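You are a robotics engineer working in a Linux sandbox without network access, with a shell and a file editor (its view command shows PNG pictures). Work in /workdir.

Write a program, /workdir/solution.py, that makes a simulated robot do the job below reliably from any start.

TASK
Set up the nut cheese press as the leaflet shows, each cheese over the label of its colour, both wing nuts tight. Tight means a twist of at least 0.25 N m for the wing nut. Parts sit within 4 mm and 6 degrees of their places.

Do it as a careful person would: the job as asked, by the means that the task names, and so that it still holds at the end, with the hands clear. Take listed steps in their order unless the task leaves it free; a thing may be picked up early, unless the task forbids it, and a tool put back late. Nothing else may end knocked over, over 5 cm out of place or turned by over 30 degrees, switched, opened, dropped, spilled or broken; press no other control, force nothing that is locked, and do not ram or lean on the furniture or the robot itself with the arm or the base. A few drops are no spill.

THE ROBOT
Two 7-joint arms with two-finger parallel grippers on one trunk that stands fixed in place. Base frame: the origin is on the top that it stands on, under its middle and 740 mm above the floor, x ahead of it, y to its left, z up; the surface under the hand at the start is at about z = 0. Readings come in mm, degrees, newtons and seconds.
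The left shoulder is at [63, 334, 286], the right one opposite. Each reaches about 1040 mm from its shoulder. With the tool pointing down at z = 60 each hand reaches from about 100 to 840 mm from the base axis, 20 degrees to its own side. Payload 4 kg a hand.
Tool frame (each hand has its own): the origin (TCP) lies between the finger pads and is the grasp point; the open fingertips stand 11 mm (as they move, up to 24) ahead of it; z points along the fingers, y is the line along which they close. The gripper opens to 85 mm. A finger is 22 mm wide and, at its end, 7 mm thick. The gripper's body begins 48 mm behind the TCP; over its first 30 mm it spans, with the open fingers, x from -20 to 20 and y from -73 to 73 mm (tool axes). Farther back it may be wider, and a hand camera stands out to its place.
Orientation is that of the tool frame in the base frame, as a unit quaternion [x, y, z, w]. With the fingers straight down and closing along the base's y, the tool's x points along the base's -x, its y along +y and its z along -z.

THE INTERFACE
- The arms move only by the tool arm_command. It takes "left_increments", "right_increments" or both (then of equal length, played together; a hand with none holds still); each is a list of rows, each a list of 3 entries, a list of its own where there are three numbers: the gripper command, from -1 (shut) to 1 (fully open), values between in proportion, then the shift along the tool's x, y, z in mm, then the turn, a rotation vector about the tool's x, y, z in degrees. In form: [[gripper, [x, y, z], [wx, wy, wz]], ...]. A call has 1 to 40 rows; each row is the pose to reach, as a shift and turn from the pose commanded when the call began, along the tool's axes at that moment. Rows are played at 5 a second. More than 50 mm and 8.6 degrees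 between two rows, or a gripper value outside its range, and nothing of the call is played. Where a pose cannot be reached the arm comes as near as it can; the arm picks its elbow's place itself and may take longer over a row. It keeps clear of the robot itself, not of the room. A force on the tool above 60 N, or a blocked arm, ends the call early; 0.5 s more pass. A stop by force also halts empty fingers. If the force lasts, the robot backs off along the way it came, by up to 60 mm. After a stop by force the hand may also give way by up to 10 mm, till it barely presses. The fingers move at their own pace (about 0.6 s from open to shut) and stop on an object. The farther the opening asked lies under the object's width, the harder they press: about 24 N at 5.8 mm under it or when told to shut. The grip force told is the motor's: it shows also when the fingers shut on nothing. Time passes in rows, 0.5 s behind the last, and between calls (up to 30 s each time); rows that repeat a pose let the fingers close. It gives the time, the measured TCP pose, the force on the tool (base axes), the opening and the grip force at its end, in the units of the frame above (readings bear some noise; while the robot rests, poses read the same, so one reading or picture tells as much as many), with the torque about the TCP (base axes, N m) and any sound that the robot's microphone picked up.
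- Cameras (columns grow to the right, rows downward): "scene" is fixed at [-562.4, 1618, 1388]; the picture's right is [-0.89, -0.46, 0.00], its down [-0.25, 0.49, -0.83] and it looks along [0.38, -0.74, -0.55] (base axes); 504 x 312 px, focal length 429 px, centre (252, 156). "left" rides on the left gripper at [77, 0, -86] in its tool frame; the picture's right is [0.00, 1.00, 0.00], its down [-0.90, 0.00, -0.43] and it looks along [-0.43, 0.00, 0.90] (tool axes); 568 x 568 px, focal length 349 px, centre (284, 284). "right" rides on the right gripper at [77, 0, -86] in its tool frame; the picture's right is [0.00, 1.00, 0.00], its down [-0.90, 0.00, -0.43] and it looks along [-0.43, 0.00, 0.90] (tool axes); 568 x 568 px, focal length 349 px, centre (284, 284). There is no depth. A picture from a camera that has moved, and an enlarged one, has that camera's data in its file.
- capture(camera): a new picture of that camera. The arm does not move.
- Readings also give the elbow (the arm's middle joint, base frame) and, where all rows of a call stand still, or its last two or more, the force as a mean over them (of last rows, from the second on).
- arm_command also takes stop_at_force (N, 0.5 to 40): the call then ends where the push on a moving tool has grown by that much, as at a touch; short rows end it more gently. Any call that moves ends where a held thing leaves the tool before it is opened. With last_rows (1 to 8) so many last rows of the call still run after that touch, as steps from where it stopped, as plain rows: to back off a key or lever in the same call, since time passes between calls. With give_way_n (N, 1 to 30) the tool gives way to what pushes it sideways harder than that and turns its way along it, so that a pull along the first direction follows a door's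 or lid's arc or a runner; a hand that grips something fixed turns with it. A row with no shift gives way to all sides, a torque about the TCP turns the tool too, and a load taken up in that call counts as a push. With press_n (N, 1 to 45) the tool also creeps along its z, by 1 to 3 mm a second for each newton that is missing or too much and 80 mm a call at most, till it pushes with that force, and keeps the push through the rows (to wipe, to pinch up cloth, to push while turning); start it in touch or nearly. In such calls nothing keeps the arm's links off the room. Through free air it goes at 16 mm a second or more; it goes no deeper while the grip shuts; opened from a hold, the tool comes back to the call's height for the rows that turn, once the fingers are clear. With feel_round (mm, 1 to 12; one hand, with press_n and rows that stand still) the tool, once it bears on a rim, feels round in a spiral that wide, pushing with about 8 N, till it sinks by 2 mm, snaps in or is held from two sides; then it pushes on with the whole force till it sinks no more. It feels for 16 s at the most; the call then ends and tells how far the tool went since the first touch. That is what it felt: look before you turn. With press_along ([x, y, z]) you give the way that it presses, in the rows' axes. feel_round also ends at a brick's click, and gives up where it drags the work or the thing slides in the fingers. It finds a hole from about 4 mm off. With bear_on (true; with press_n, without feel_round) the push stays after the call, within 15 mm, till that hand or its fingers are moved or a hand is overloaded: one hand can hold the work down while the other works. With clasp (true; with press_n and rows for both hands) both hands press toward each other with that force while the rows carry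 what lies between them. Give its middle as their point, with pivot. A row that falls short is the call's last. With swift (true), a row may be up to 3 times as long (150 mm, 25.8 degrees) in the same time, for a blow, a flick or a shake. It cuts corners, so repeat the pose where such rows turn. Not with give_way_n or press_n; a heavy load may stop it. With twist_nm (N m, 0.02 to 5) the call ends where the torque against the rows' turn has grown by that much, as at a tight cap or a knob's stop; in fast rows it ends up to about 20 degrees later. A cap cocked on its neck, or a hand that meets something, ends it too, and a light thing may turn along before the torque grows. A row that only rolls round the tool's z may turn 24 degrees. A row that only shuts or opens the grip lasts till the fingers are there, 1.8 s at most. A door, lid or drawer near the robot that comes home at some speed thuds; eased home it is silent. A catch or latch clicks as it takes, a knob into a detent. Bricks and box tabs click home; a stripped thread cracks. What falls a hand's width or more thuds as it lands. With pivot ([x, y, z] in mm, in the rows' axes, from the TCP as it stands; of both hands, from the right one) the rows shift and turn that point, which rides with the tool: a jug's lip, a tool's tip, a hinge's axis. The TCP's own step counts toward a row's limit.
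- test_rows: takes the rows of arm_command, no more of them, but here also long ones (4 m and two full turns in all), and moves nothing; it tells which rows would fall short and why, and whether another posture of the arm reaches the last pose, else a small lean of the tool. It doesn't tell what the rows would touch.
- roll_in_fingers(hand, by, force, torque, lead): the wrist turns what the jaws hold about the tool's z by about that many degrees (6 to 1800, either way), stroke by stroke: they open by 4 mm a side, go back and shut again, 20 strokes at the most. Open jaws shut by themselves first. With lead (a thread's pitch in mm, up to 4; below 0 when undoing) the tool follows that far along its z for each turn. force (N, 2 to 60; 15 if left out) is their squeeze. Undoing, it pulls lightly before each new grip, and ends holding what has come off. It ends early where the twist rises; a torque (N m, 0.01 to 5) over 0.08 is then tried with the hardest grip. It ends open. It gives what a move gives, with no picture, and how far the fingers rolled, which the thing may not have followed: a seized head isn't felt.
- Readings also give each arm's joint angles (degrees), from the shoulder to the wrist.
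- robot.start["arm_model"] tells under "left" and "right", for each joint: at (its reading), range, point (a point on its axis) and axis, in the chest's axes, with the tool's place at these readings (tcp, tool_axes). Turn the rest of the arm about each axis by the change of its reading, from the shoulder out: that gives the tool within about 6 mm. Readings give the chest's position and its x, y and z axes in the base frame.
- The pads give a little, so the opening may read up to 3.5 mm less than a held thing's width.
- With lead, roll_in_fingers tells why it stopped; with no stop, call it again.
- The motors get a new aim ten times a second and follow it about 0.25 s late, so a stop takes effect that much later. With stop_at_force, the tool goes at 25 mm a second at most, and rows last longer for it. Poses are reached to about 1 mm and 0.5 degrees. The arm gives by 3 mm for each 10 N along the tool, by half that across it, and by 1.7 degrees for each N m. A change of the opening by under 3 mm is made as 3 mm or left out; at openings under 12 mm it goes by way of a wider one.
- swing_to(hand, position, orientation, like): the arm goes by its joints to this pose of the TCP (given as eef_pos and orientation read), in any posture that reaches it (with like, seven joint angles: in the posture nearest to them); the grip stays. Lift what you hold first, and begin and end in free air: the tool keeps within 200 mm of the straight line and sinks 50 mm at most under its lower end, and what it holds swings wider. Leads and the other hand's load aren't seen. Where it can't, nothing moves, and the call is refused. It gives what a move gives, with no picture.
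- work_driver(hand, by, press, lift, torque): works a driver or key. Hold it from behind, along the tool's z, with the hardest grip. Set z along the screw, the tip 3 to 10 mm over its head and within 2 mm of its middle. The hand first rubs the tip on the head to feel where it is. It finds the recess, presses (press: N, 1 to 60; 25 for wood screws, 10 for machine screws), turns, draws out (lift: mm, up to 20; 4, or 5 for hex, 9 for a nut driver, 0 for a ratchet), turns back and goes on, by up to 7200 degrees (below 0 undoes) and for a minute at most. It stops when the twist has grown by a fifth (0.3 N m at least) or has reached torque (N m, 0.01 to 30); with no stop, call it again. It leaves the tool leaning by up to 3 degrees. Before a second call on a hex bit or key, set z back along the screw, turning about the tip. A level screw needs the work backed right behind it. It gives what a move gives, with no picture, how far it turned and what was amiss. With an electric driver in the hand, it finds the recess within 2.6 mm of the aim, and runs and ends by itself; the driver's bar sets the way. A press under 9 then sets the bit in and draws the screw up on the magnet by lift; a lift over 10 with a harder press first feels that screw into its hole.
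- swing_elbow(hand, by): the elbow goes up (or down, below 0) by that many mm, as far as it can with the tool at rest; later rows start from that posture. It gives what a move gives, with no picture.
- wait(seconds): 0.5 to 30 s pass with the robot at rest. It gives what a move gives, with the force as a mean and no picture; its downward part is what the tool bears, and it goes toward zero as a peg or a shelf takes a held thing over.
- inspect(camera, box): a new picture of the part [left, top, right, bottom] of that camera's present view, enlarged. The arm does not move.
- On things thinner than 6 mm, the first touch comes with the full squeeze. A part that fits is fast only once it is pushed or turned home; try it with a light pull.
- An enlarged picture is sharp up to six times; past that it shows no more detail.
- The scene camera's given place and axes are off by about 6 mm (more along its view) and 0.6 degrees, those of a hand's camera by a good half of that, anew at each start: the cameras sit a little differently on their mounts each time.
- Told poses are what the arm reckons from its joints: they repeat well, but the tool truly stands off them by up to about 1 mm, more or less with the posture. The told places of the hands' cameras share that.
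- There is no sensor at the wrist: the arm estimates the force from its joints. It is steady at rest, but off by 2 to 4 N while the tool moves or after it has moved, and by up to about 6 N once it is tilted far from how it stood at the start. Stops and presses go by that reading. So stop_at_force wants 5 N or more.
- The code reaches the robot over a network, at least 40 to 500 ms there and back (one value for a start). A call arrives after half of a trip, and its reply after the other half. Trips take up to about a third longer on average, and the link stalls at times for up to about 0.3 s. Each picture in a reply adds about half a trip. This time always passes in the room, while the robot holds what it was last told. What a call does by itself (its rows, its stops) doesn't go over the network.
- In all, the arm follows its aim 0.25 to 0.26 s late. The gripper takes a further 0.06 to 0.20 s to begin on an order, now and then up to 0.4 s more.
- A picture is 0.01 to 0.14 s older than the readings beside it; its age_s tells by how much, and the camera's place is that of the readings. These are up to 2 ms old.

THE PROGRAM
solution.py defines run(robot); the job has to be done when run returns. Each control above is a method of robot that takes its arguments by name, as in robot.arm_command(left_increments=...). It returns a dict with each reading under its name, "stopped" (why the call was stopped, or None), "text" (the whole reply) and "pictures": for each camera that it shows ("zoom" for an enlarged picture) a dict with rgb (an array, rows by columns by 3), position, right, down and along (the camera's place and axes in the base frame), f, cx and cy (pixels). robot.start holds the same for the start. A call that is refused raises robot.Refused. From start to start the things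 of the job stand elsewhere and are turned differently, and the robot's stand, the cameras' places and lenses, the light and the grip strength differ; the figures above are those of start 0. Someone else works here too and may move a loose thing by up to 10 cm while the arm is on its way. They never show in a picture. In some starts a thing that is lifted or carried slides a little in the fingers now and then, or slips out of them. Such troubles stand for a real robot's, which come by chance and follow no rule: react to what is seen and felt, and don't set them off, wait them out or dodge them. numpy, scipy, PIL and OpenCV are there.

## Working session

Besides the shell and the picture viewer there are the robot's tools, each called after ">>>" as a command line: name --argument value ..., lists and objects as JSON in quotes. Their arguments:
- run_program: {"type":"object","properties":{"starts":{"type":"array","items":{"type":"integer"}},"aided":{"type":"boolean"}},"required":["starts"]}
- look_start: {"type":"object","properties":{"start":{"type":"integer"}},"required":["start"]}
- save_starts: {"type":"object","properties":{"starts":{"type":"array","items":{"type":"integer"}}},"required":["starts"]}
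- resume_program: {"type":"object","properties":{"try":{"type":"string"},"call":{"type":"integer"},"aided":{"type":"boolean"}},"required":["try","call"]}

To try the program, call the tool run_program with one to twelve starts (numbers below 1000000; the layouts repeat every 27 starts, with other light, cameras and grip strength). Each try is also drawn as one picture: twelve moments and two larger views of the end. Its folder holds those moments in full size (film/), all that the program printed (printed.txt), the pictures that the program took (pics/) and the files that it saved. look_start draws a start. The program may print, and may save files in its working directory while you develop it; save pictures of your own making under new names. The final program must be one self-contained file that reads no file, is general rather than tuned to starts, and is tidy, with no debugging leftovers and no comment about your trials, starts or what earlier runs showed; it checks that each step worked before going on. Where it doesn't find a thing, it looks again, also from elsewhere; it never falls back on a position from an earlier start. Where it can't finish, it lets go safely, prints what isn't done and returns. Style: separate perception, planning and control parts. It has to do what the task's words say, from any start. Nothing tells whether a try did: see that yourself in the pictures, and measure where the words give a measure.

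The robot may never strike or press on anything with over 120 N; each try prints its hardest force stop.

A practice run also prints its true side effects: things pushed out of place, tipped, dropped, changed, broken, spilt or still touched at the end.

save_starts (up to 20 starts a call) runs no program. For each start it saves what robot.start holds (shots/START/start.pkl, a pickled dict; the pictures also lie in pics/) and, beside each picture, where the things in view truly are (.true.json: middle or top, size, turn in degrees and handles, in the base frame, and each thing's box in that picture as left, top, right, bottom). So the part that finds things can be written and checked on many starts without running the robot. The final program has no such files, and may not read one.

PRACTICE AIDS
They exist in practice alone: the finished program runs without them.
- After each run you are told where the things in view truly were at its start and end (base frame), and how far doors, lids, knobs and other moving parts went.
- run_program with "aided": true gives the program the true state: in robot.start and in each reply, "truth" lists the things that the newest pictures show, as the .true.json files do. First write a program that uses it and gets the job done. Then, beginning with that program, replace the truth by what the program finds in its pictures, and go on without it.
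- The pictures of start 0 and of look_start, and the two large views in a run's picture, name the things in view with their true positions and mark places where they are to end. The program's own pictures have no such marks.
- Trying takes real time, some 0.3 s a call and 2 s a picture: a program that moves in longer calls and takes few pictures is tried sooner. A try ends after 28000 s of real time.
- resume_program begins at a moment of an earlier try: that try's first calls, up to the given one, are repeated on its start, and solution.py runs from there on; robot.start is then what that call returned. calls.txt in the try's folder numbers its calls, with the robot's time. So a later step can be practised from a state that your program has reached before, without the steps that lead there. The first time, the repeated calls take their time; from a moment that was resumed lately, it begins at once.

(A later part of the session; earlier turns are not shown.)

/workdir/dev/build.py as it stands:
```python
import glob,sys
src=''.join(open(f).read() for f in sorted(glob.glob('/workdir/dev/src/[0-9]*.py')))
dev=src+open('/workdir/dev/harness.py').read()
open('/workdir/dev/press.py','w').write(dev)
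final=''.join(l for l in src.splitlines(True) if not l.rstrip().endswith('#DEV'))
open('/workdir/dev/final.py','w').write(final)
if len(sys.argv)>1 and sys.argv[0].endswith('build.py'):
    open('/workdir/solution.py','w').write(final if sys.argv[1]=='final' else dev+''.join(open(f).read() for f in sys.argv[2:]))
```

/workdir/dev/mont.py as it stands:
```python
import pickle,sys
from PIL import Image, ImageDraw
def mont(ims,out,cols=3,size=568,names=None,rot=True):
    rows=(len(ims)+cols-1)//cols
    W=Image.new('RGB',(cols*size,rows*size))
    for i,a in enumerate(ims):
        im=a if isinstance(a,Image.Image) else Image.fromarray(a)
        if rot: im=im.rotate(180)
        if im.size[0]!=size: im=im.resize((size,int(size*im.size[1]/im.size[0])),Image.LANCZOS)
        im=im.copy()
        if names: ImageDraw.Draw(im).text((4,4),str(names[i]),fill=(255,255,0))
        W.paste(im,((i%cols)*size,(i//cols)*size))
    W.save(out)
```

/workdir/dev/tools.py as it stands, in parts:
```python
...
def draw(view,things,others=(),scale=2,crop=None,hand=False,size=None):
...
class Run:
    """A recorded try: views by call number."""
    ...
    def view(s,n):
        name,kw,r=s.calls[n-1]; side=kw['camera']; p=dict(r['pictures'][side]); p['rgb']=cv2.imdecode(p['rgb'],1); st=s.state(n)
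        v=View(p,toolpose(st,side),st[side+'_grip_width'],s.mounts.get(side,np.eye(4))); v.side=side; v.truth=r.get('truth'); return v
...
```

```bash
cd /workdir; for s in 27 29 31 35; do echo "#### $s"; awk '/===== bar/{p=1} /===== spring/{p=0} p' runs/013_start$s/log.txt | grep -v "grasp\|peak" | cut -c1-230 | tail -n +7; done
```

```text
#### 27
#174 held bar 0.86 [-0.17 -0.12  0.61] [-0.    0.07 -0.01] | err [ 0.5 -0.2 -0.8] tilt 26
#175    r t=399.2 n=20 [274.6 -26.9  50.5 270.2 -11.8 -11.7] e [-2.08 -0.26  0.13] [-0.   0.1  0.3] w 32.60 24.00 F [ 0.7  1.1 -0.4] Tz -0.06 sw 17 q7 30 
#176    r t=401.4 n=5 [274.3 -26.7  33.2 270.2 -11.9 -11.6] e [-2.38 -0.06  2.83] [-0.   0.3  0.3] w 32.60 23.90 F [-0.2  1.5  2.1] Tz 0.01 sw 17 q7 30 stop_at_force stopped in row 5 (right hand): the force on the tool changed by 
#177    r t=403.4 n=4 [274.2 -26.7  88.9 270.2 -11.7 -11.6] e [-2.48 -0.06  0.7 ] [0.2 0.3 0.3] w 40.60 0.00 F [ 0.1 -0.1  0.3] Tz 0.01 sw 16 q7 28 
#178    r t=405.9 n=6 [277.7  -7.5 152.3 270.2   0.2  -0.1] e [-1.81 -0.47 -0.25] [ 0.2 -0.1  0.2] w 85.10 0.00 F [ 1.  -0.8 -1.6] Tz -0.09 sw 9 q7 48 
#180    r t=410.8 n=16 [255.8 -45.  152.2 390.3   0.1  -0.1] e [-2.06 -0.47 -0.35] [ 0.1 -0.1  0.3] w 85.10 0.10 F [ 1.  -0.2 -1.5] Tz -0.14 sw -3 q7 153 
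#181 check bar 0.12 [3.76 0.14 0.35] 0.96 | err [108.5   8.4 101.5] tilt 0
#181 fallen bar 2 0.88 [278.65 -32.31   7.42] 0.72 True level 0.87 [278.49 -32.03   7.85]
#181 fallen bar 2 0.61 [278.41 -12.98   7.86] 0.52 True level 0.61 [278.36 -12.76   7.85]
#181 fallen bar 2 0.62 [278.72 -49.42   7.58] 0.81 True level 0.61 [278.59 -49.05   7.85]
#181 fallen bar 2 0.57 [278.27  12.77   7.79] 0.75 False level 0.34 [279.1   12.78  20.85]
#181 sought bar 0.87 [278.49 -32.03   7.85] 0.00 | err [ 0.5 -0.  -0.2] tilt 0
#182    r t=425.1 n=17 [275.9 -32.2 155.8 270.5   0.2  -0.1] e [-2.59 -0.17 -0.23] [ 0.2 -0.1  0.1] w 50.60 0.10 F [ 0.5 -1.  -2.4] Tz -0.05 sw 8 q7 48 
#183 follow bar 0.89 [278.27 -32.44   0.  ] [-0.22 -0.41  0.  ] | err [ 0.3 -0.4 -0.2] tilt 0 90.33
#184    r t=427.9 n=3 [278.7 -32.2  52.7 270.6   0.1  -0.2] e [-2.16  0.07 -0.01] [ 0.1 -0.2  0.4] w 50.60 0.10 F [1. 0. 0.] Tz -0.04 sw 8 q7 57 
#185    r t=430.1 n=6 [277.8 -32.7  26.7 270.6   0.2  -0.2] e [-2.63 -0.19  0.21] [ 0.2 -0.2  0.4] w 50.60 0.10 F [2.6 0.2 1. ] Tz -0.09 sw 8 q7 58 stop_at_force
#186    r t=432.2 n=1 [277.9 -32.4  27.  270.6   0.2  -0.2] e [-2.53  0.11  0.51] [ 0.2 -0.2  0.4] w 32.00 24.20 F [ 3.  -0.5 -0.1] Tz -0.04 sw 8 q7 58 
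#187    r t=436.1 n=9 [414.2 -27.9 199.3 263.3   0.1  -0.2] e [-2.16 -0.12 -0.3 ] [-0.1 -0.1  0.3] w 32.00 23.40 F [ 0.1  1.1 -1.7] Tz 0.08 sw 13 q7 56 
#188 held bar 0.67 [-0.02  0.14  0.41] [ 0.   -0.08  0.  ] | err [ 0.4 -0.  -1.3] tilt 0
#188 follow slab 0.77 [382.24 -23.24   0.  ] [-0.43  0.41  0.  ] | err [ 0.2 -0.2 -0.2] tilt 0 83.10
#189    r t=439.4 n=2 [382.5 -23.4 200.1 262.9   0.1  -0.3] e [-2.12  0.02 -0.11] [ 0.  -0.2  0.3] w 32.00 23.90 F [ 2.6  1.2 -1.3] Tz 0.03 sw 12 q7 52 
#190    r t=440.5 n=1 [381.7 -23.5 188.1 262.8   0.1  -0.2] e [-2.83  0.09  0.07] [-0.1 -0.1  0.2] w 32.00 23.40 F [ 0.3 -0.2 -2.4] Tz -0.08 sw 12 q7 53 
#190 entry [  0.75  -0.03 -59.39] 0.14
#191    r t=442.4 n=5 [383.1 -23.2 174.7 262.8   0.1  -0.2] e [-2.18  0.42 -0.14] [-0.1 -0.1  0.2] w 32.00 23.90 F [ 1.2 -0.8 -1. ] Tz 0.18 sw 12 q7 53 stop_at_force
#191 seat bar [-0.65 -0.33  0.21] [ 1.2 -0.8 -1. ]
#192 held bar 0.67 [-0.04  0.24 -0.87] [ 0.01 -0.93  0.  ] | err [ 0.5 -0.4  0. ] tilt 0
#193    r t=447.7 n=10 [382.3 -23.8 127.8 262.8   0.2  -0.2] e [-2.09  0.2   1.82] [0.  0.  0.2] w 32.00 23.90 F [0.2 0.8 0.1] Tz 0.01 sw 12 q7 55 stop_at_force stopped in row 10 (right hand): the force on the tool changed by as m
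#193 seat bar [-0.06  0.17 -1.96] [0.2 0.8 0.1]
#194    r t=449.7 n=4 [381.6 -24.  182.6 262.9   0.1  -0.3] e [-2.79  0.   -0.2 ] [ 0.  -0.2  0.3] w 44.50 0.00 F [ 1.4 -0.6 -0.2] Tz -0.08 sw 11 q7 52 
#195 check bar 0.89 [-0.15 -0.73 -1.51] 0.03 | err [ 0.5 -0.4 -1.4] tilt 0
#### 29
#186    r t=324.0 n=1 [ 481.  -319.2   42.9   90.4    0.1   -0.2] e [0.1  0.84 0.45] [ 0.2 -0.2  0.1] w 31.90 27.70 F [-2.6 -0.3  2.1] Tz 0.14 sw 14 q7 -66 
#187    r t=329.9 n=17 [348.4 -29.2 200.6  96.2   0.7  -0.2] e [-0.83  0.7   1.33] [0.5 0.  0. ] w 31.90 28.20 F [-1.1  1.  -0.9] Tz 0.04 sw 12 q7 -116 
#188 held bar 0.68 [0.07 0.3  3.18] [-0.   0.3 -0. ] | err [ 0.2  0.7 -0.6] tilt 1
#188 follow slab 0.74 [383.75 -26.57   0.  ] [ 0.61 -0.1   0.  ] | err [ 0.7  0.4 -0.3] tilt 0 96.27
#189    r t=332.3 n=2 [383.8 -26.6 201.4  96.3   0.7  -0.1] e [-0.35  0.51  0.14] [0.4 0.1 0.2] w 31.90 27.50 F [-0.7 -0.8  0. ] Tz 0.11 sw 13 q7 -112 
#190    r t=333.2 n=1 [382.7 -26.4 191.6  96.2   0.4  -0.4] e [-1.01  0.47  1.15] [ 0.2 -0.2  0.1] w 31.90 27.60 F [-0.1  0.1  0.8] Tz 0.18 sw 13 q7 -112 
#190 entry [  0.52   0.16 -60.21] -0.02
#191    r t=334.8 n=5 [383.8 -25.9 177.2  96.3   0.2  -0.5] e [-0.43  0.81  0.77] [-0.  -0.3  0.2] w 31.90 27.90 F [ 0.5  1.  -0.9] Tz 0.15 sw 13 q7 -112 stop_at_force
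#191 seat bar [-0.63 -0.22  0.39] [ 0.5  1.  -0.9]
#192 held bar 0.83 [0.   0.18 1.28] [ 0.   -0.51  0.  ] | err [-0.4  0.8 -0.3] tilt 0
#193    r t=338.5 n=10 [383.7 -26.3 131.6  96.2   0.2  -0.5] e [-0.08  0.68  1.69] [-0.  -0.3  0.1] w 31.90 27.80 F [-1.4 -1.   2.4] Tz 0.02 sw 14 q7 -110 stop_at_force
#193 seat bar [-0.35  0.13 -0.93] [-1.4 -1.   2.4]
#194    r t=340.1 n=4 [383.  -25.9 185.8  96.2   0.6  -0.2] e [-0.78  1.08  0.89] [ 0.4 -0.   0.1] w 44.30 0.00 F [-1.4 -0.3  1.3] Tz 0.05 sw 13 q7 -112 
#195 check bar 0.86 [ 0.49  0.05 -1.08] 0.06 | err [-0.4  0.6 -0.9] tilt 0
#### 31
#190    r t=440.6 n=18 [378.3 -17.7 199.9 269.8   0.3  -0.5] e [-0.42 -0.25  0.29] [ 0.3 -0.4 -0.2] w 31.90 43.30 F [ 1.3 -0.6 -0.7] Tz -0.06 sw 11 q7 57 
#191 held bar 0.55 [-0.21 -0.28  0.4 ] [-0.  -0.6  0. ] | err [-0.8  0.8 -1.7] tilt 1
#191 follow slab 0.78 [344.17 -17.46   0.  ] [-0.59  0.4   0.  ] | err [-0.8  2.5 -0.3] tilt 0 89.65
#192    r t=443.9 n=2 [345.  -18.1 199.5 270.3   0.3  -0.5] e [-0.24 -0.89 -0.14] [ 0.3 -0.4  0.1] w 31.90 43.30 F [1.3 1.1 3. ] Tz -0.06 sw 10 q7 54 
#193    r t=445.2 n=1 [344.7 -17.4 188.3 270.3   0.2  -0.4] e [-0.36 -0.83  0.22] [ 0.2 -0.3  0.1] w 31.90 43.90 F [-0.1 -0.4 -0.6] Tz -0.13 sw 10 q7 54 
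#193 entry [  0.16  -0.02 -59.57] -0.31
#194    r t=447.1 n=5 [345.4 -16.6 181.6 270.2   0.1  -0.4] e [ 0.18 -0.01  6.89] [ 0.  -0.3 -0. ] w 31.90 43.00 F [-0.9  0.   2.6] Tz -0.16 sw 10 q7 54 stop_at_force stopped in row 5 (right hand): the force on the tool changed by
#194 seat bar [-0.54 -0.74 -6.67] [-0.9  0.   2.6]
#195 held bar 0.64 [-0.47 -0.02  1.09] [ 0.    3.21 -0.01] | err [-0.7  0.3 -3.1] tilt 0
#196    r t=451.2 n=5 [379.  -17.1 200.9 270.3   2.9  -0.3] e [-0.91  0.34 -0.23] [ 0.2 -0.2 -0.2] w 31.90 43.30 F [-0.7 -0.1  2.1] Tz -0.10 sw 9 q7 60 
#197 held bar 0.56 [ 0.01  0.3  -0.35] [-0.   -0.54  0.  ] | err [-0.9  0.8 -2.5] tilt 3
#197 follow slab 0.77 [344.4  -17.76   0.  ] [-1.27  0.1   0.  ] | err [-0.6  2.2 -0.3] tilt 0 89.62
#198    r t=454.5 n=2 [345.7 -18.7 201.8 270.4   3.   -0.4] e [-0.73 -0.44  0.86] [ 0.3 -0.3 -0.2] w 31.90 42.90 F [ 2.3  0.7 -2.8] Tz -0.13 sw 8 q7 56 
#199    r t=455.7 n=1 [345.2 -17.5 187.8 270.3   2.9  -0.3] e [-1.    0.01 -0.04] [ 0.2 -0.2 -0.3] w 31.90 43.80 F [ 0.6 -0.1  0.7] Tz -0.07 sw 8 q7 56 
#199 entry [  0.31  -0.41 -58.29] 0.15
#200    r t=457.7 n=5 [346.4 -18.1 181.6 270.3   2.5  -0.2] e [-0.12 -0.18  5.85] [-0.2 -0.1 -0.3] w 31.90 43.70 F [-1.6 -0.2  2.4] Tz -0.09 sw 8 q7 56 stop_at_force stopped in row 5 (right hand): the force on the tool changed by 
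#200 seat bar [-0.85  0.39 -5.89] [-1.6 -0.2  2.4]
#201    r t=465.8 n=2 [344.8 -19.9 126.6 270.2   4.    0.1] e [ -1.72  -1.98 -55.  ] [ 1.3  0.2 -0.4] w 31.90 43.70 F [-0.9  0.3  2.3] Tz -0.07 sw 8 q7 60 press_n press_along feel_round the right tool went since the first touch: [
#202 held bar 0.56 [ 0.01  0.17 -0.81] [-0.   -1.34  0.  ] | err [-1.   0.4 -1.9] tilt 0
#203    r t=469.9 n=5 [381.2 -17.1 199.6 269.8   0.5  -0. ] e [-0.09  0.22 -0.38] [-0.3  0.1  0.3] w 31.90 43.70 F [-0.6  0.9 -1. ] Tz 0.02 sw 8 q7 55 
#204 held bar 0.52 [-0.04  0.07  1.4 ] [-0.   -0.95  0.  ] | err [-0.6 -0.  -3.3] tilt 3
#204 follow slab 0.77 [344.5  -17.69   0.  ] [-3.01  0.18  0.  ] | err [-0.5  2.3 -0.3] tilt 0 89.59
#205    r t=473.5 n=2 [344.2 -16.6 201.9 269.4   0.5  -0.2] e [-0.15  0.47  0.24] [-0.3 -0.   0.1] w 31.90 43.20 F [0.7 0.4 0.2] Tz 0.02 sw 8 q7 51 
#206    r t=474.6 n=1 [344.  -17.2 188.2 269.4   0.5  -0. ] e [-0.34  0.11 -0.84] [-0.3  0.1  0.1] w 31.90 43.50 F [-1.7  0.   1. ] Tz -0.02 sw 8 q7 52 
#206 entry [  0.27   0.36 -58.12] 0.17
#207    r t=476.6 n=4 [344.5 -16.2 181.1 269.2   1.2  -0.1] e [-0.12  0.75  3.99] [ 0.4  0.1 -0.1] w 31.90 43.40 F [-0.5 -0.6  3.6] Tz 0.01 sw 8 q7 52 stop_at_force stopped in row 4 (right hand): the force on the tool changed by a
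#207 seat bar [-0.27 -1.01 -4.81] [-0.5 -0.6  3.6]
#208    r t=484.6 n=2 [344.  -18.2 142.8 270.1  -3.6  -0. ] e [ -0.62  -1.25 -38.3 ] [-4.4  0.2  0.8] w 31.90 43.50 F [0.6 1.3 3.9] Tz -0.13 sw 9 q7 50 press_n press_along feel_round the right tool went since the first touch: [-0.
#209 held bar 0.54 [ 0.2  -0.08 -1.24] [-0.01 -6.21  0.01] | err [-0.8  0.7 -2.8] tilt 0
#210    r t=488.7 n=5 [375.3 -14.1 199.4 270.6  -6.2  -0. ] e [-0.15  0.02 -0.48] [ 0.2  0.2 -0.2] w 31.90 42.50 F [ 0.4  2.5 -1.1] Tz 0.00 sw 9 q7 50 
#211 held bar 0.50 [-0.03 -0.28  0.04] [ 0.01  5.39 -0.01] | err [-0.8  0.8 -3.1] tilt 3
#211 follow slab 0.76 [344.87 -17.58   0.  ] [3.16 0.14 0.  ] | err [-0.1  2.4 -0.3] tilt 0 89.58
#212    r t=492.5 n=2 [379.2 -16.3 200.3 269.4  -0.9  -0.2] e [0.25 0.3  0.17] [ 0.1 -0.1 -0.1] w 31.90 43.30 F [ 1.2  0.9 -1.1] Tz 0.01 sw 8 q7 53 
#213 held bar 0.47 [ 0.39 -0.18 -0.01] [ 0.   0.2 -0. ] | err [-1.   0.8 -2.4] tilt 3
#213 follow slab 0.77 [344.47 -17.62   0.  ] [-0.4  -0.04  0.  ] | err [-0.5  2.4 -0.3] tilt 0 89.67
#214    r t=495.8 n=2 [344.7 -16.8 200.5 269.8  -0.9  -0.2] e [-0.11  0.21  0.62] [ 0.1 -0.1  0.2] w 31.90 43.60 F [ 0.   0.3 -0.5] Tz -0.08 sw 8 q7 50 
#215    r t=496.9 n=1 [345.  -16.6 187.7 269.8  -1.1  -0.1] e [-0.17  0.32  0.26] [-0.1  0.   0.2] w 31.90 43.30 F [0.4 0.3 1.5] Tz 0.09 sw 8 q7 50 
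#215 entry [  0.14  -0.03 -58.85] -0.34
#216    r t=498.9 n=5 [345.2 -17.3 176.  269.7  -0.9  -0.1] e [-0.1  -0.35  1.21] [0.1 0.  0. ] w 31.90 43.60 F [-1.6 -1.4  1.5] Tz -0.04 sw 8 q7 51 stop_at_force
#216 seat bar [-0.06  0.59 -0.95] [-1.6 -1.4  1.5]
#217 held bar 0.57 [-0.   -0.1   0.24] [ 0.    0.86 -0.  ] | err [-1.2  0.8 -2.9] tilt 3
#218    r t=502.3 n=10 [345.1 -17.4 175.1 269.8  -1.1  -0.1] e [-0.24 -1.17 49.22] [-0.1  0.   0.2] w 31.90 43.60 F [ 1.7 -0.6  0.1] Tz -0.16 sw 8 q7 51 stop_at_force stopped in row 2 (right hand): the force on the tool changed by
#218 seat bar [  0.14   0.9  -48.01] [ 1.7 -0.6  0.1]
#219 held bar 0.56 [0.   0.04 0.6 ] [ 0.    0.06 -0.  ] | err [-1.2  0.7 -3.4] tilt 3
#220    r t=505.8 n=10 [345.3 -17.3 174.8 269.6  -1.3   0. ] e [-0.14 -1.98 47.11] [-0.3  0.1 -0.1] w 31.90 43.20 F [-0.2 -4.2  1.5] Tz -0.26 sw 8 q7 50 stop_at_force stopped in row 2 (right hand): the force on the tool changed by
#220 seat bar [ -0.06   0.93 -47.12] [-0.2 -4.2  1.5]
#221    r t=513.4 n=2 [343.8 -17.3 125.7 269.8  -3.3  -0.1] e [ -1.64  -1.98 -49.1 ] [-2.3  0.1  0.2] w 31.90 42.90 F [ 0.2 -0.6  2.8] Tz -0.11 sw 8 q7 50 press_n press_along feel_round the right tool went since the first touch: [
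#221 felt bar -3.92
#222    r t=515.3 n=4 [343.9 -17.9 180.8 269.9  -3.2  -0.2] e [ 0.1 -0.6  0.1] [ 0.2 -0.2  0.1] w 44.10 0.00 F [-0.4  0.7 -0.6] Tz -0.05 sw 7 q7 48 
#223 check bar 0.86 [-0.7   0.36 -1.21] 0.49 | err [-0.8  2.8 -1.1] tilt 0
#### 35
#184    r t=402.8 n=16 [377.3 -18.9 198.8 270.5  -0.2  -0. ] e [-1.25 -0.22 -0.26] [-0.1 -0.1  0.5] w 31.90 37.30 F [0.9 0.3 0.1] Tz -0.01 sw 14 q7 60 
#185 held bar 0.51 [-0.3   0.01  0.68] [-0.   -0.25 -0.  ] | err [-0.7  0.6 -0.7] tilt 0
#185 follow slab 0.86 [344.43 -18.78  -0.  ] [-0.08  0.12  0.  ] | err [-0.6  1.2 -0.3] tilt 0 90.47
#186    r t=405.8 n=2 [344.9 -18.7 200.  270.1  -0.2  -0.1] e [-0.83 -0.54 -0.08] [-0.2 -0.2  0.5] w 31.90 37.40 F [-0.6  2.4 -0.7] Tz -0.26 sw 12 q7 56 
#187    r t=406.8 n=1 [344.5 -18.9 187.4 269.6  -0.2   0. ] e [-0.78 -1.09 -0.5 ] [-0.1 -0.1  0. ] w 31.90 38.00 F [-1.4  0.5 -0.9] Tz -0.02 sw 12 q7 56 
#187 entry [ -0.01   0.52 -58.78] 0.42
#188    r t=408.7 n=5 [344.  -17.5 175.8 269.5  -0.9  -0.1] e [-1.27 -0.21  0.49] [-0.8 -0.2 -0. ] w 31.90 38.10 F [-0.4  2.   3.1] Tz 0.03 sw 13 q7 56 stop_at_force
#188 seat bar [ 0.45 -0.54 -0.99] [-0.4  2.   3.1]
#189 held bar 0.78 [-0.05 -0.1  -0.37] [0.   2.71 0.01] | err [-0.1  0.7 -1.3] tilt 3
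#190    r t=412.2 n=5 [378.5 -19.8 198.5 270.6   2.3   0. ] e [-1.06 -0.92 -0.88] [-0.1 -0.1  0.2] w 31.90 37.20 F [-0.3  1.4 -1.2] Tz -0.05 sw 13 q7 63 
#191 held bar 0.75 [-0.01 -0.25  0.15] [0.   0.41 0.  ] | err [-0.8  0.4 -1.8] tilt 0
#191 follow slab 0.83 [344.51 -18.62  -0.  ] [-0.92  0.27  0.  ] | err [-0.5  1.4 -0.3] tilt 0 90.46
#192    r t=415.1 n=2 [345.9 -18.5 199.8 270.6   2.2  -0.1] e [-0.9  -0.37 -0.68] [-0.2 -0.2  0.4] w 31.90 37.10 F [ 0.2  0.4 -1.5] Tz -0.07 sw 11 q7 58 
#193    r t=416.2 n=1 [345.1 -20.1 187.7 270.6   2.3   0. ] e [-1.51 -1.47 -0.59] [-0.1 -0.1  0.4] w 31.90 38.10 F [-1.4  2.   0.3] Tz 0.04 sw 11 q7 59 
#193 entry [  0.65   1.06 -59.3 ] -0.18
#194    r t=418.1 n=5 [346.4 -18.2 181.4 270.6   1.9   0. ] e [-0.86 -0.62  6.21] [-0.4 -0.1  0.4] w 31.90 37.70 F [-1.8 -0.2  1.5] Tz 0.09 sw 12 q7 60 stop_at_force stopped in row 5 (right hand): the force on the tool changed by 
#194 seat bar [-0.66 -0.69 -6.79] [-1.8 -0.2  1.5]
#195    r t=425.1 n=2 [345.  -19.8 127.  270.    5.5   0.2] e [ -2.26  -2.22 -54.4 ] [ 3.1  0.  -0.3] w 31.90 37.90 F [-1.5  1.8  0. ] Tz 0.02 sw 10 q7 66 press_n press_along feel_round the right tool went since the first touch: [
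#196 held bar 0.66 [-1.3   0.13 -0.45] [0.   4.23 0.01] | err [-0.3 -0.8 -0.9] tilt 0
#197    r t=429.1 n=6 [377.9 -19.6 199.  269.5   6.9  -0.1] e [ 0.03  0.02 -0.15] [-0.1 -0.2 -0.1] w 31.90 38.80 F [-0.7  0.8 -1.2] Tz -0.02 sw 10 q7 64 
#198 held bar 0.73 [ 0.01 -0.06 -0.23] [-0.   -0.75 -0.  ] | err [-0.4 -1.2 -0.7] tilt 1
#198 follow slab 0.85 [344.48 -19.06  -0.  ] [ 0.86 -0.17  0.  ] | err [-0.5  0.9 -0.3] tilt 0 90.47
#199    r t=432.2 n=2 [343.6 -19.1 198.9 269.5   7.   -0. ] e [-0.23  0.31 -0.26] [-0.1 -0.1 -0.1] w 31.90 37.30 F [ 0.5  0.2 -0.1] Tz 0.03 sw 9 q7 61 
#200    r t=433.4 n=1 [344.3 -19.7 187.  269.5   6.9   0.1] e [ 0.18  0.03 -0.26] [-0.1 -0.  -0.1] w 31.90 38.10 F [-2.4  1.5 -1. ] Tz 0.05 sw 9 q7 62 
#200 entry [ -0.37   0.31 -59.2 ] 0.05
#201    r t=435.2 n=5 [344.1 -18.6 181.5 269.5   6.5  -0. ] e [0.35 0.82 7.24] [-0.5 -0.1 -0.1] w 31.90 37.50 F [-1.3 -0.8  2.6] Tz 0.02 sw 9 q7 62 stop_at_force stopped in row 4 (right hand): the force on the tool changed by as m
#201 seat bar [-0.21 -0.6  -7.49] [-1.3 -0.8  2.6]
#202    r t=441.1 n=2 [344.5 -23.6 158.  270.2  14.2  -0.5] e [  0.75  -4.18 -23.5 ] [ 7.2 -0.7  0.6] w 31.90 37.80 F [-0.4 -0.3  1.2] Tz 0.17 sw 7 q7 76 press_n press_along feel_round the right tool went since the first touch: [0
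#203 held bar 0.83 [-1.46  0.02  0.19] [0.   1.64 0.  ] | err [-0.6 -2.2 -2. ] tilt 6
#204    r t=445.0 n=5 [375.  -17.9 198.9 270.9   8.1   0.4] e [-0.13 -0.17 -0.41] [ 0.2  0.1 -0. ] w 31.90 37.50 F [-1.6  1.4  0.4] Tz -0.01 sw 8 q7 66 
#205 held bar 0.76 [ 0.05  0.23 -1.03] [0.   0.32 0.  ] | err [-0.1 -1.6 -1.1] tilt 0
#205 follow slab 0.80 [344.56 -19.08  -0.  ] [ 3.71 -0.11  0.  ] | err [-0.4  0.9 -0.3] tilt 0 90.42
#206    r t=448.2 n=2 [345.  -18.3 198.8 270.4   7.7   0.3] e [ 0.18 -0.13  0.03] [-0.2  0.1  0. ] w 31.90 38.00 F [0.5 0.1 0.1] Tz -0.03 sw 7 q7 61 
#207    r t=449.2 n=1 [344.5 -18.3 186.7 270.4   7.7   0.3] e [ 0.02 -0.27  0.38] [-0.2  0.1  0. ] w 31.90 38.00 F [-0.2  0.1 -1. ] Tz -0.01 sw 8 q7 63 
#207 entry [  0.17   0.14 -59.55] -0.04
#208    r t=451.0 n=5 [344.9 -18.1 181.2 270.4   8.1   0.4] e [ 0.25 -0.2   8.23] [0.2 0.2 0. ] w 31.90 37.90 F [-2.6  1.  -0.6] Tz 0.06 sw 8 q7 64 stop_at_force stopped in row 4 (right hand): the force on the tool changed by as m
#208 seat bar [-0.2  -0.24 -7.84] [-2.6  1.  -0.6]
#209    r t=457.1 n=2 [344.4 -23.4 155.6 270.1  14.5  -0.6] e [ -0.25  -5.5  -25.6 ] [ 6.6 -0.8 -0.4] w 31.90 37.80 F [-1.3  0.3  0.4] Tz 0.09 sw 6 q7 75 press_n press_along feel_round the right tool went since the first touch: [-
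#210 held bar 0.76 [-0.03 -0.23  0.54] [0.   0.82 0.  ] | err [-0.7 -2.  -1.9] tilt 6
#210 MISHAP the bar does not go in
#211    r t=461.0 n=33 [344.4 -23.3 155.1 270.1  14.3  -0.6] e [  0.     0.1  128.78] [-0.2 -0.  -0. ] w 31.90 37.80 F [-1.5  1.6 -0.3] Tz 0.11 sw 6 q7 75 stop_at_force stopped in row 2 (right hand): the force on the tool changed 
#212    r t=462.9 n=3 [344.1 -23.7 186.3 270.2  14.4  -0.7] e [-0.3 -0.3  1.2] [-0.1 -0.1  0.2] w 44.00 0.00 F [-1.5  0.8 -1.9] Tz -0.36 sw 5 q7 71 
#213    r t=465.3 n=4 [344.8   2.7 195.7 270.   -0.2  -0.2] e [ 0.45 -0.34  0.17] [-0.2 -0.2  0. ] w 85.20 0.10 F [-0.5  0.4 -0.6] Tz -0.12 sw 9 q7 51 
#215    r t=470.1 n=16 [366.4 -34.9 196.4 150.    0.    0.1] e [ 0.4  -0.44  0.87] [ 0.   0.1 -0. ] w 85.20 0.10 F [-0.5  1.   1. ] Tz 0.04 sw 26 q7 -48 
#216 elbow 15.78
#217 check bar 0.22 [0.22 0.15 0.52] 2.51 | err [  3.4   1.4 -28.3] tilt 5
#217 fallen bar 2 0.18 [324.2   67.65   8.07] 13.72 False level 0.24 [326.08  62.9  108.75]
#217 fallen bar 2 0.18 [325.73 -47.14  10.34] 7.87 False level 0.08 [331.72 -46.18 163.35]
#217 fallen bar 2 0.10 [300.12  69.93   9.71] 23.34 False level 0.21 [299.05  70.49  86.65]
#217 fallen bar 2 0.37 [305.54  62.9   10.42] 13.69 False level 0.17 [310.91  68.34  86.65]
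#217 fallen bar 12 0.40 [346.86 -17.6  126.63] 10.78 False level 0.19 [343.74 -13.75 163.35]
#217 fallen bar 12 0.38 [347.33 -28.24 122.82] 10.18 False level 0.17 [343.71 -31.64 163.35]
#217 fallen bar 12 0.22 [342.8  -71.14 110.32] 5.95 False level 0.12 [344.1  -69.05 163.35]
#217 fallen bar 12 0.20 [341.73  21.6   73.46] 13.37 False level 0.18 [345.18  17.86 163.35]
#218    r t=500.8 n=3 [366.1 -34.9 296.  150.2   0.1   0.1] e [ 0.1  -0.44  0.47] [0.1 0.1 0.2] w 85.20 0.00 F [-1.5  0.1 -1. ] Tz -0.19 sw 14 q7 -61 
#220    r t=505.6 n=16 [344.6   3.6 295.9 269.8  -0.   -0.2] e [0.25 0.56 0.37] [ 0.  -0.2 -0.2] w 85.20 0.00 F [0.4 0.6 0. ] Tz 0.06 sw 4 q7 44 
#221 check bar 0.24 [-1.8  -0.98  1.67] 3.54 | err [  1.4   0.4 -27.2] tilt 5
#221 fallen bar 2 0.24 [336.51  12.68  13.38] 4.15 False level 0.19 [339.6   13.74 163.35]
#221 fallen bar 2 0.15 [338.23 -22.07  11.73] 3.19 False level 0.22 [341.79 -22.18 163.35]
#221 fallen bar 2 0.15 [337.49 -56.19   9.33] 14.52 False level 0.11 [336.74 -48.3  163.35]
#221 fallen bar 2 0.15 [346.59  19.08  10.5 ] 12.05 False level 0.24 [348.27  15.85 163.35]
#221 fallen bar 12 0.65 [344.33 -10.78 138.4 ] 5.58 True level 0.23 [342.03  -4.96 163.35]
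#221 fallen bar 12 0.65 [343.76 -18.85 134.48] 5.23 True level 0.25 [342.11 -22.05 163.35]
#221 fallen bar 12 0.25 [336.7   15.32  15.44] 0.94 False level 0.23 [342.11  15.01 163.35]
#221 fallen bar 12 0.36 [344.38  24.64 119.73] 27.90 False level 0.19 [343.99  26.97 163.35]
#221 sought bar 0.65 [343.76 -18.85 134.48] 5.23 | err [-1.2  1.2 -3.5] tilt 5
#222    r t=535.0 n=3 [345.2 -20.4 282.7 270.2   4.2   2.8] e [ 0.45 -0.17  0.12] [-0.1 -0.3 -0.2] w 50.50 0.00 F [-2.8  0.7  0.1] Tz 0.04 sw 3 q7 52 
#223 follow bar 0.78 [343.38 -17.87 126.66] [0.04 0.4  0.  ] | err [-1.2  1.5 -3.5] tilt 5 90.39
#224    r t=537.6 n=3 [344.4 -19.7 179.1 270.8   4.    3.2] e [ 0.05 -0.04  0.18] [-0.3  0.1  0.1] w 50.50 0.00 F [-2.   0.8  0.4] Tz 0.05 sw 4 q7 57 
#225    r t=539.7 n=6 [344.9 -20.3 152.9 270.8   4.    3.2] e [ 0.16 -0.51  0.05] [-0.3  0.1  0.1] w 50.50 0.10 F [-1.3  1.8  1. ] Tz 0.14 sw 4 q7 58 stop_at_force
#226    r t=541.5 n=1 [345.5 -20.  153.8 270.7   4.1   3. ] e [ 0.76 -0.21  0.95] [-0.1 -0.  -0. ] w 32.50 38.00 F [1.2 1.9 0.3] Tz -0.06 sw 4 q7 58 
#227    r t=543.5 n=5 [382.3 -20.5 199.9 269.   -0.2   0.1] e [ 0.06 -0.57  0.09] [-0.1  0.1  0.2] w 32.50 37.80 F [-1.5  1.6 -1.4] Tz -0.01 sw 6 q7 52 
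#228 held bar 0.65 [-0.02 -0.3  -2.42] [-0.    0.08 -0.  ] | err [-1.   0.6 -2.1] tilt 2
#228 follow slab 0.65 [344.04 -18.79  -0.  ] [-4.21  0.34  0.  ] | err [-1.   1.2 -0.3] tilt 0 90.55
#229    r t=547.4 n=2 [344.1 -19.2 197.1 270.8  -0.1  -0.2] e [-0.21 -0.92 -0.18] [ 0.1 -0.2  0.2] w 32.50 38.30 F [ 0.4  1.9 -1.6] Tz -0.12 sw 5 q7 49 
#230    r t=548.5 n=1 [344.9 -18.3 186.5 270.6  -0.1  -0.2] e [ 0.45 -0.32  0.94] [ 0.1 -0.2  0. ] w 32.50 37.70 F [-1.7  2.2 -0.3] Tz -0.05 sw 5 q7 49 
#230 entry [ -0.66  -0.61 -60.33] 0.13
#231    r t=550.3 n=5 [344.  -18.8 172.  270.6  -0.1  -0.2] e [ 0.21 -0.21  0.57] [ 0.1 -0.2  0. ] w 32.50 38.10 F [-2.1  2.3 -0.8] Tz 0.00 sw 5 q7 50 stop_at_force
#231 seat bar [ 0.24 -0.11  0.37] [-2.1  2.3 -0.8]
#232 held bar 0.71 [ 0.27 -0.24 -0.71] [ 0.   -0.33  0.  ] | err [-0.5  1.6 -0.3] tilt 3
#233    r t=554.9 n=10 [345.  -19.2 132.9 270.4  -0.3  -0.2] e [ 0.72 -0.2  10.  ] [-0.2 -0.1 -0.2] w 31.90 37.60 F [-2.4  0.2 -0.3] Tz -0.04 sw 5 q7 50 stop_at_force stopped in row 10 (right hand): the force on the tool changed b
#233 seat bar [-0.48  0.08 -9.43] [-2.4  0.2 -0.3]
#234 held bar 0.67 [ 0.36  0.05 -1.56] [-0.02  5.48 -0.  ] | err [-0.5  1.5  0.1] tilt 4
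#235    r t=558.5 n=3 [344.4 -19.  127.3 270.4   0.4  -0.4] e [ 0.65 -0.46  5.42] [ 0.5 -0.4 -0.2] w 31.90 37.90 F [-1.9  0.8 -0.8] Tz 0.03 sw 5 q7 51 stop_at_force stopped in row 3 (right hand): the force on the tool changed by a
#235 seat bar [-0.02 -0.02 -5.42] [-1.9  0.8 -0.8]
#236    r t=560.4 n=4 [343.8 -18.7 182.3 270.3  -0.2  -0.1] e [ 0.05 -0.16  0.  ] [-0.1 -0.1 -0.3] w 44.00 0.00 F [-1.2  1.3 -1.8] Tz -0.10 sw 4 q7 48 
#237 check bar 0.88 [ 0.28  0.47 -1.13] 0.31 | err [-0.7  1.7 -1. ] tilt 0
```

```bash
cd /workdir; python dev/ev.py 013; python dev/ev2.py 013 012
```

```text
/013_start27 slab #2-(382,-23,-97) #355wing (382,-23,-98)
     pan[1] 1.0 t0 | plate[3] 1.1 t0 | mould[3] 1.1 t0 | cheese[3] 1.0 t0 | lunger[3] 2.3 t0 | bar[1] 1.0 t0 | spring[1] 1.2 t0 ['paprika', 'plain', 'herb'] [49, 49, 49, 81, 81, 81]
     labels ['herb', 'plain', 'paprika']
/013_start28 slab #2-(345,-20,-90) #308wing (344,-20,-90) #374wing (343,-20,-91)
     pan[1] 1.4 t0 | plate[3] 1.7 t0 | mould[3] 1.4 t0 | cheese[3] 2.2 t0 | lunger[3] 1.9 t0 | bar[1] 1.0 t0 | spring[2] 1.0 t0 ['paprika', 'plain', 'herb'] [49, 49, 49, 81, 81, 81]
     labels ['herb', 'plain', 'paprika']
/013_start29 slab #2-(383,-27,-84)
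     pan[1] 1.0 t0 | plate[3] 0.9 t0 | mould[3] 1.2 t0 | cheese[3] 1.2 t0 | lunger[3] 1.6 t0 | bar[1] 1.0 t0 | spring[2] 1.4 t0 ['paprika', 'plain', 'herb'] [49, 49, 49, 81, 81, 81]
     labels ['herb', 'plain', 'paprika']
/013_start30 slab #2-(345,-20,-90) #233wing (344,-20,-91) #249wing (344,-20,-90) #295wing (343,-20,-90) #338wing (342,-21,-91)
     pan[1] 0.0 t0 | plate[3] 1.3 t0 | mould[3] 2.2 t0 | cheese[3] 2.6 t0 | lunger[3] 2.2 t0 | bar[1] 1.0 t0 | spring[1] 1.4 t0 ['paprika', 'plain', 'herb'] [49, 49, 49, 81, 81, 80]
     labels ['herb', 'plain', 'paprika']
/013_start31 slab #2-(345,-20,-90) #264wing (344,-20,-90) #280wing (342,-20,-90) #370wing (341,-20,-90)
     pan[1] 1.0 t0 | plate[3] 2.1 t0 | mould[3] 2.2 t0 | cheese[3] 3.9 t0 | lunger[3] 3.4 t0 | bar[1] 1.0 t0 | spring[1] 1.0 t0 ['paprika', 'plain', 'herb'] [49, 49, 49, 81, 81, 81]
     labels ['herb', 'plain', 'paprika']
/013_start32 slab #2-(352,-22,-92) #329wing (351,-22,-93)
     pan[1] 1.4 t0 | plate[3] 1.5 t0 | mould[3] 2.8 t0 | cheese[3] 4.2 t0 | lunger[3] 3.5 t0 | bar[1] 1.0 t0 | spring[2] 2.1 t0 ['paprika', 'plain', 'herb'] [49, 49, 49, 81, 81, 81]
     labels ['herb', 'plain', 'paprika']
/013_start33 slab #2-(361,-18,-94) #299wing (360,-17,-94)
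     pan[1] 1.0 t0 | plate[3] 1.6 t0 | mould[3] 2.6 t0 | cheese[3] 3.6 t0 | lunger[3] 3.6 t0 | bar[1] 0.0 t0 | spring[1] 0.7 t0 ['paprika', 'plain', 'herb'] [49, 49, 49, 81, 81, 81]
     labels ['herb', 'plain', 'paprika']
/013_start34 slab #3-(345,-20,-90) #377wing (344,-20,-90)
     pan[1] 1.0 t0 | plate[3] 1.8 t0 | mould[3] 2.2 t0 | cheese[3] 2.8 t0 | lunger[3] 1.5 t0 | bar[1] 1.0 t0 | spring[1] 1.0 t0 ['paprika', 'plain', 'herb'] [49, 49, 49, 81, 81, 81]
     labels ['herb', 'plain', 'paprika']
/013_start35 slab #2-(345,-20,-90) #340wing (344,-19,-90) #385wing (344,-20,-90)
     pan[1] 1.0 t0 | plate[3] 2.1 t0 | mould[3] 2.5 t0 | cheese[3] 2.1 t0 | lunger[3] 2.8 t0 | bar[1] 1.4 t0 | spring[1] 1.4 t0 ['paprika', 'plain', 'herb'] [49, 49, 49, 81, 81, 81]
     labels ['herb', 'plain', 'paprika']
/013_start36 slab #2-(349,-15,-90) #421wing (348,-15,-90)
     pan[1] 1.0 t0 | plate[3] 2.5 t0 | mould[3] 3.0 t0 | cheese[3] 3.2 t0 | lunger[3] 3.4 t0 | bar[1] 0.0 t0 | spring[2] 1.0 t0 | wing[1] 0.0 t0 ['paprika', 'plain', 'herb'] [49, 49, 49, 81, 81, 80]
     labels ['herb', 'plain', 'paprika']
/013_start37 slab #2-(373,-34,-89) #234wing (373,-34,-90) #249wing (372,-34,-90)
     pan[1] 1.0 t0 | plate[3] 2.5 t0 | mould[3] 3.4 t0 | cheese[3] 4.7 t0 | lunger[3] 3.4 t0 | bar[1] 0.0 t0 | spring[1] 0.0 t0 ['paprika', 'plain', 'herb'] [49, 49, 49, 81, 81, 81]
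     labels ['herb', 'plain', 'paprika']
/013_start38 slab #2-(347,-20,-91) #352wing (346,-20,-91)
     pan[1] 1.4 t0 | plate[3] 2.2 t0 | mould[3] 3.0 t0 | cheese[3] 3.8 t0 | lunger[3] 3.2 t0 | bar[1] 1.4 t0 | spring[2] 1.4 t0 ['paprika', 'plain', 'herb'] [49, 49, 49, 81, 81, 81]
     labels ['herb', 'plain', 'paprika']
pan 1 20 first [ 0.15 -0.65] [0.48 0.57] end [ 0.3 -0.7] [0.56 0.46] max 1.4
plate 0 20 first [ 0.7  -0.39] [0.72 0.56] end [ 0.72 -0.33] [0.67 0.59] max 2.1
plate 1 20 first [ 0.7 -0.6] [0.46 0.49] end [ 0.9  -0.35] [0.62 0.57] max 2.2
plate 2 20 first [ 0.7  -1.01] [0.89 0.55] end [ 0.98 -0.82] [1.02 0.68] max 2.5
mould 0 20 first [ 1.2  -0.94] [0.85 0.74] end [ 1.12 -0.23] [0.7  0.92] max 2.5 rel [ 0.5  -0.55] [1. 2.]
mould 1 20 first [ 1.1 -0.6] [0.7  1.07] end [ 1.4  -0.15] [0.8  0.91] max 3.0 rel [0.4 0. ] [1. 1.]
mould 2 20 first [ 1.05 -0.81] [0.97 0.7 ] end [ 1.58 -0.32] [1.08 0.75] max 3.4 rel [0.35 0.2 ] [1. 2.]
nut cheese 0 19 first [ 1.04 -0.18] [0.79 1.29] end [ 1.06 -0.06] [0.95 1.41] max 3.9 rel [-0.11  0.79] [2. 4.]
nut cheese 1 19 first [ 1.68 -0.42] [0.8  1.27] end [ 1.89 -0.21] [1.07 1.32] max 4.2 rel [0.63 0.16] [2. 1.]
nut cheese 2 19 first [ 1.48 -0.4 ] [1.37 1.26] end [ 1.99 -0.21] [1.57 1.5 ] max 5.3 rel [0.47 0.42] [2. 3.]
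plunger 0 19 first [ 1.36 -0.02] [1.14 1.11] end [1.27 0.26] [1.01 1.04] max 3.4 rel [0.21 0.95] [2. 3.]
plunger 1 19 first [1.42 0.05] [0.99 1.15] end [1.47 0.26] [1.14 1.07] max 3.2 rel [0.37 0.63] [2. 2.]
plunger 2 19 first [ 1.22 -0.35] [1.23 0.84] end [ 1.94 -0.1 ] [1.33 1.07] max 4.4 rel [0.21 0.47] [2. 3.]
```

```bash
cd /workdir; grep -h " mount " runs/013_start*/log.txt | cut -c1-150; for s in 27 28 29 30 31 32 33 34 35 36 37 38; do echo "## $s"; awk '/===== plunger/{q=1} /===== spring/{q=0} q' runs/013_start$s/log.txt | grep " rods\|seat bar\|felt bar\|first touch" | sed -e 's/.*first touch/   feel/' | cut -c1-150; done
```

```text
#10 mount [-0.99 -1.28  2.4 ] [ 0.04  0.02 -0.16] (0.75 0.65 0.78 0.87 0.84 0.82)
#18 mount [-0.06 -0.76 -7.98] [-0.04 -0.14 -0.31] (0.85 0.84 0.79 0.79 0.77 0.78)
#10 mount [-1.65 -4.39 -1.95] [ 0.17 -0.31  0.1 ] (0.83 0.82 0.89 0.84 0.88 0.89)
#19 mount [-1.64  1.24 -1.56] [-0.05  0.4  -0.45] (0.71 0.75 0.74 0.74 0.70 0.72)
#10 mount [-2.69  1.09 -1.42] [-0.36 -0.14 -0.01] (0.83 0.74 0.84 0.89 0.87 0.83)
#18 mount [-0.06 -0.13 -9.41] [-0.02 -0.32 -0.4 ] (0.81 0.83 0.79 0.80 0.82 0.79)
#10 mount [-4.17  2.   -1.43] [-0.1   0.45  0.08] (0.80 0.72 0.82 0.88 0.86 0.81)
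#18 mount [-2.65  1.64  1.27] [-0.01  0.27 -0.2 ] (0.79 0.78 0.77 0.80 0.74 0.75)
#10 mount [-3.87  0.91 -0.36] [ 0.26 -0.14 -0.1 ] (0.80 0.76 0.85 0.87 0.84 0.81)
#18 mount [ 1.12 -2.24  6.8 ] [-0.06 -0.53  0.48] (0.77 0.77 0.75 0.76 0.70 0.71)
#10 mount [0.93 1.97 2.73] [-0.31  0.15 -0.23] (0.80 0.80 0.73 0.84 0.82 0.76)
#18 mount [-1.94  2.75  2.74] [ 0.4  -0.09 -0.06] (0.82 0.80 0.79 0.81 0.79 0.82)
#10 mount [1.24 0.71 1.43] [-0.05 -0.33 -0.41] (0.71 0.67 0.78 0.89 0.84 0.83)
#18 mount [2.41 0.11 2.95] [-0.14  0.04 -0.16] (0.82 0.83 0.79 0.80 0.83 0.79)
#11 mount [ 1.68  0.17 -6.49] [ 0.   -0.09 -0.05] (0.77 0.82 0.84 0.83 0.87 0.79)
#19 mount [-1.44 -0.96 -1.04] [ 0.15 -0.18 -0.1 ] (0.80 0.78 0.78 0.79 0.76 0.80)
#10 mount [-0.33  1.   -2.43] [ 0.17  0.3  -0.57] (0.68 0.79 0.80 0.84 0.80 0.73)
#18 mount [-2.86  2.06  4.42] [ 0.19  0.29 -0.23] (0.82 0.80 0.80 0.78 0.83 0.78)
#10 mount [ 3.79 -1.38  0.07] [ 0.21 -0.01 -0.3 ] (0.83 0.81 0.85 0.88 0.92 0.84)
#18 mount [ 1.46  0.72 -4.29] [-0.16 -0.25  0.11] (0.80 0.79 0.77 0.79 0.74 0.75)
#10 mount [-1.8   0.83  4.63] [0.21 0.2  0.43] (0.85 0.89 0.79 0.89 0.85 0.86)
#18 mount [ 1.14 -0.59 -0.98] [-0.05  0.26 -0.06] (0.82 0.80 0.80 0.77 0.79 0.81)
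#10 mount [-1.67 -0.3   2.37] [-0.14  0.28 -0.19] (0.79 0.74 0.74 0.88 0.87 0.81)
#19 mount [2.02 0.42 3.2 ] [ 0.38  0.27 -0.03] (0.79 0.81 0.76 0.73 0.75 0.82)
## 27
#168 rods [-0.97 -0.16  0.  ] 0.62
#191 seat bar [-0.65 -0.33  0.21] [ 1.2 -0.8 -1. ]
#193 seat bar [-0.06  0.17 -1.96] [0.2 0.8 0.1]
## 28
#174 rods [ 0.18 -0.47  0.  ] 0.35
#184 seat bar [0.36 0.61 0.31] [-1.1  0.6 -1.6]
#186 seat bar [ 0.01 -0.1  -0.29] [-2.8  0.6  0.2]
## 29
#180 rods [0.29 1.21 0.  ] 0.27
#191 seat bar [-0.63 -0.22  0.39] [ 0.5  1.  -0.9]
#193 seat bar [-0.35  0.13 -0.93] [-1.4 -1.   2.4]
## 30
#169 rods [-1.09  0.46  0.  ] 0.40
#180 seat bar [0.1  0.26 0.28] [ 1.2  0.4 -1.1]
#182 seat bar [ -0.24   0.53 -10.92] [ 0.5 -0.8 -0.5]
#184 seat bar [-0.43 -0.56 -1.44] [1.6 0.5 2.7]
## 31
#184 rods [-0.66  1.2   0.  ] 0.16
#194 seat bar [-0.54 -0.74 -6.67] [-0.9  0.   2.6]
#200 seat bar [-0.85  0.39 -5.89] [-1.6 -0.2  2.4]
   feel: [-1.5, -2.3, -55.0] stopped in row 2 (right hand): it sank and bears again, or is held from two sides; the commanded pose is now the measured
#207 seat bar [-0.27 -1.01 -4.81] [-0.5 -0.6  3.6]
   feel: [-0.8, -2.3, -38.3] stopped in row 2 (right hand): it sank and bears again, or is held from two sides; the commanded pose is now the measured
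#216 seat bar [-0.06  0.59 -0.95] [-1.6 -1.4  1.5]
#218 seat bar [  0.14   0.9  -48.01] [ 1.7 -0.6  0.1]
#220 seat bar [ -0.06   0.93 -47.12] [-0.2 -4.2  1.5]
   feel: [-1.3, 0.0, -48.6] stopped in row 2 (right hand): it sank and bears again, or is held from two sides; the commanded pose is now the measured 
#221 felt bar -3.92
## 32
#169 rods [-1.61 -0.21  0.  ] 0.24
#179 seat bar [-0.11  0.1   0.12] [1.4 0.5 1.1]
#181 seat bar [-0.16  0.09 -1.37] [ 0.1 -1.   4. ]
## 33
#168 rods [-0.42  0.85  0.  ] 0.21
#178 seat bar [-0.5  -0.55 -6.26] [-0.6  0.  -1.8]
#184 seat bar [-0.04  0.08  0.54] [ 0.  -0.4 -1.2]
#186 seat bar [-0.02  0.07 -3.48] [-0.4 -1.3 -2.3]
## 34
#191 rods [0.47 1.99 0.  ] 0.10
#201 seat bar [-0.24 -1.49 -7.03] [ 0.3 -2.1  3.5]
#207 seat bar [-0.86 -0.4  -7.2 ] [ 1.5 -2.2  0.1]
   feel: [-0.3, -0.6, -54.4] stopped in row 2 (right hand): it sank and bears again, or is held from two sides; the commanded pose is now the measured
#210 seat bar [-0.17  0.33 -1.  ] [ 0.1 -1.8  1.6]
## 35
#178 rods [-1.15 -0.51  0.  ] -0.16
#188 seat bar [ 0.45 -0.54 -0.99] [-0.4  2.   3.1]
#194 seat bar [-0.66 -0.69 -6.79] [-1.8 -0.2  1.5]
   feel: [-1.5, -1.7, -52.2] stopped in row 2 (right hand): it sank and bears again, or is held from two sides; the commanded pose is now the measured
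#201 seat bar [-0.21 -0.6  -7.49] [-1.3 -0.8  2.6]
   feel: [0.6, -5.0, -23.7] stopped in row 2 (right hand): it sank and bears again, or is held from two sides; the commanded pose is now the measured 
#208 seat bar [-0.2  -0.24 -7.84] [-2.6  1.  -0.6]
   feel: [-0.6, -5.5, -25.6] stopped in row 2 (right hand): it sank and bears again, or is held from two sides; the commanded pose is now the measured
#231 seat bar [ 0.24 -0.11  0.37] [-2.1  2.3 -0.8]
#233 seat bar [-0.48  0.08 -9.43] [-2.4  0.2 -0.3]
#235 seat bar [-0.02 -0.02 -5.42] [-1.9  0.8 -0.8]
## 36
   feel: [1.4, 2.3, -8.3] stopped in row 2 (right hand): it sank and bears again, or is held from two sides; the commanded pose is now the measured on
#300 rods [-0.31  0.14  0.  ] -0.09
#310 seat bar [0.02 0.41 0.07] [ 2.2 -0.4  1.6]
#312 seat bar [  0.31   0.05 -17.8 ] [ 0.5 -0.6  1.6]
#314 seat bar [  0.37   0.12 -18.3 ] [-0.1  0.4  1.4]
   feel: [-0.6, -1.2, -17.1] stopped in row 2 (right hand): it sank and bears again, or is held from two sides; the commanded pose is now the measured
#315 felt bar -0.49
## 37
#176 rods [-0.86  1.54  0.  ] 0.27
#186 seat bar [-0.18  0.75  0.29] [-0.9 -0.2 -3.1]
#188 seat bar [  0.07  -0.92 -18.07] [-1.1 -1.4 -2.5]
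#190 seat bar [ -0.5   -0.14 -17.67] [-1.9  0.9 -2.7]
   feel: [0.3, 0.0, 0.0]
#191 felt bar -0.83
## 38
#169 rods [-1.2   0.95  0.  ] -0.30
#180 seat bar [ 0.32 -0.18  0.08] [ 0.7 -0.5 -1.6]
#182 seat bar [  0.28  -0.39 -18.03] [-0.6  0.6 -0.9]
#184 seat bar [-0.19 -0.3  -2.42] [-0.6 -1.3 -0.9]
```

```bash
cd /workdir; cat > /tmp/c1.py <<'E'
import sys; sys.path.insert(0,'/workdir/dev')
from tools import *
r=Run('013_start31'); ims=[]
for n in (191,195):
    v=r.view(n); sc=r.scene(n); bar=sc.load
    ims.append(draw(v,[bar],scale=1.4))
cv2.imwrite('/tmp/m.png',cv2.cvtColor(np.hstack(ims),cv2.COLOR_RGB2BGR))
E
python /tmp/c1.py
```

```text
(no output)
```

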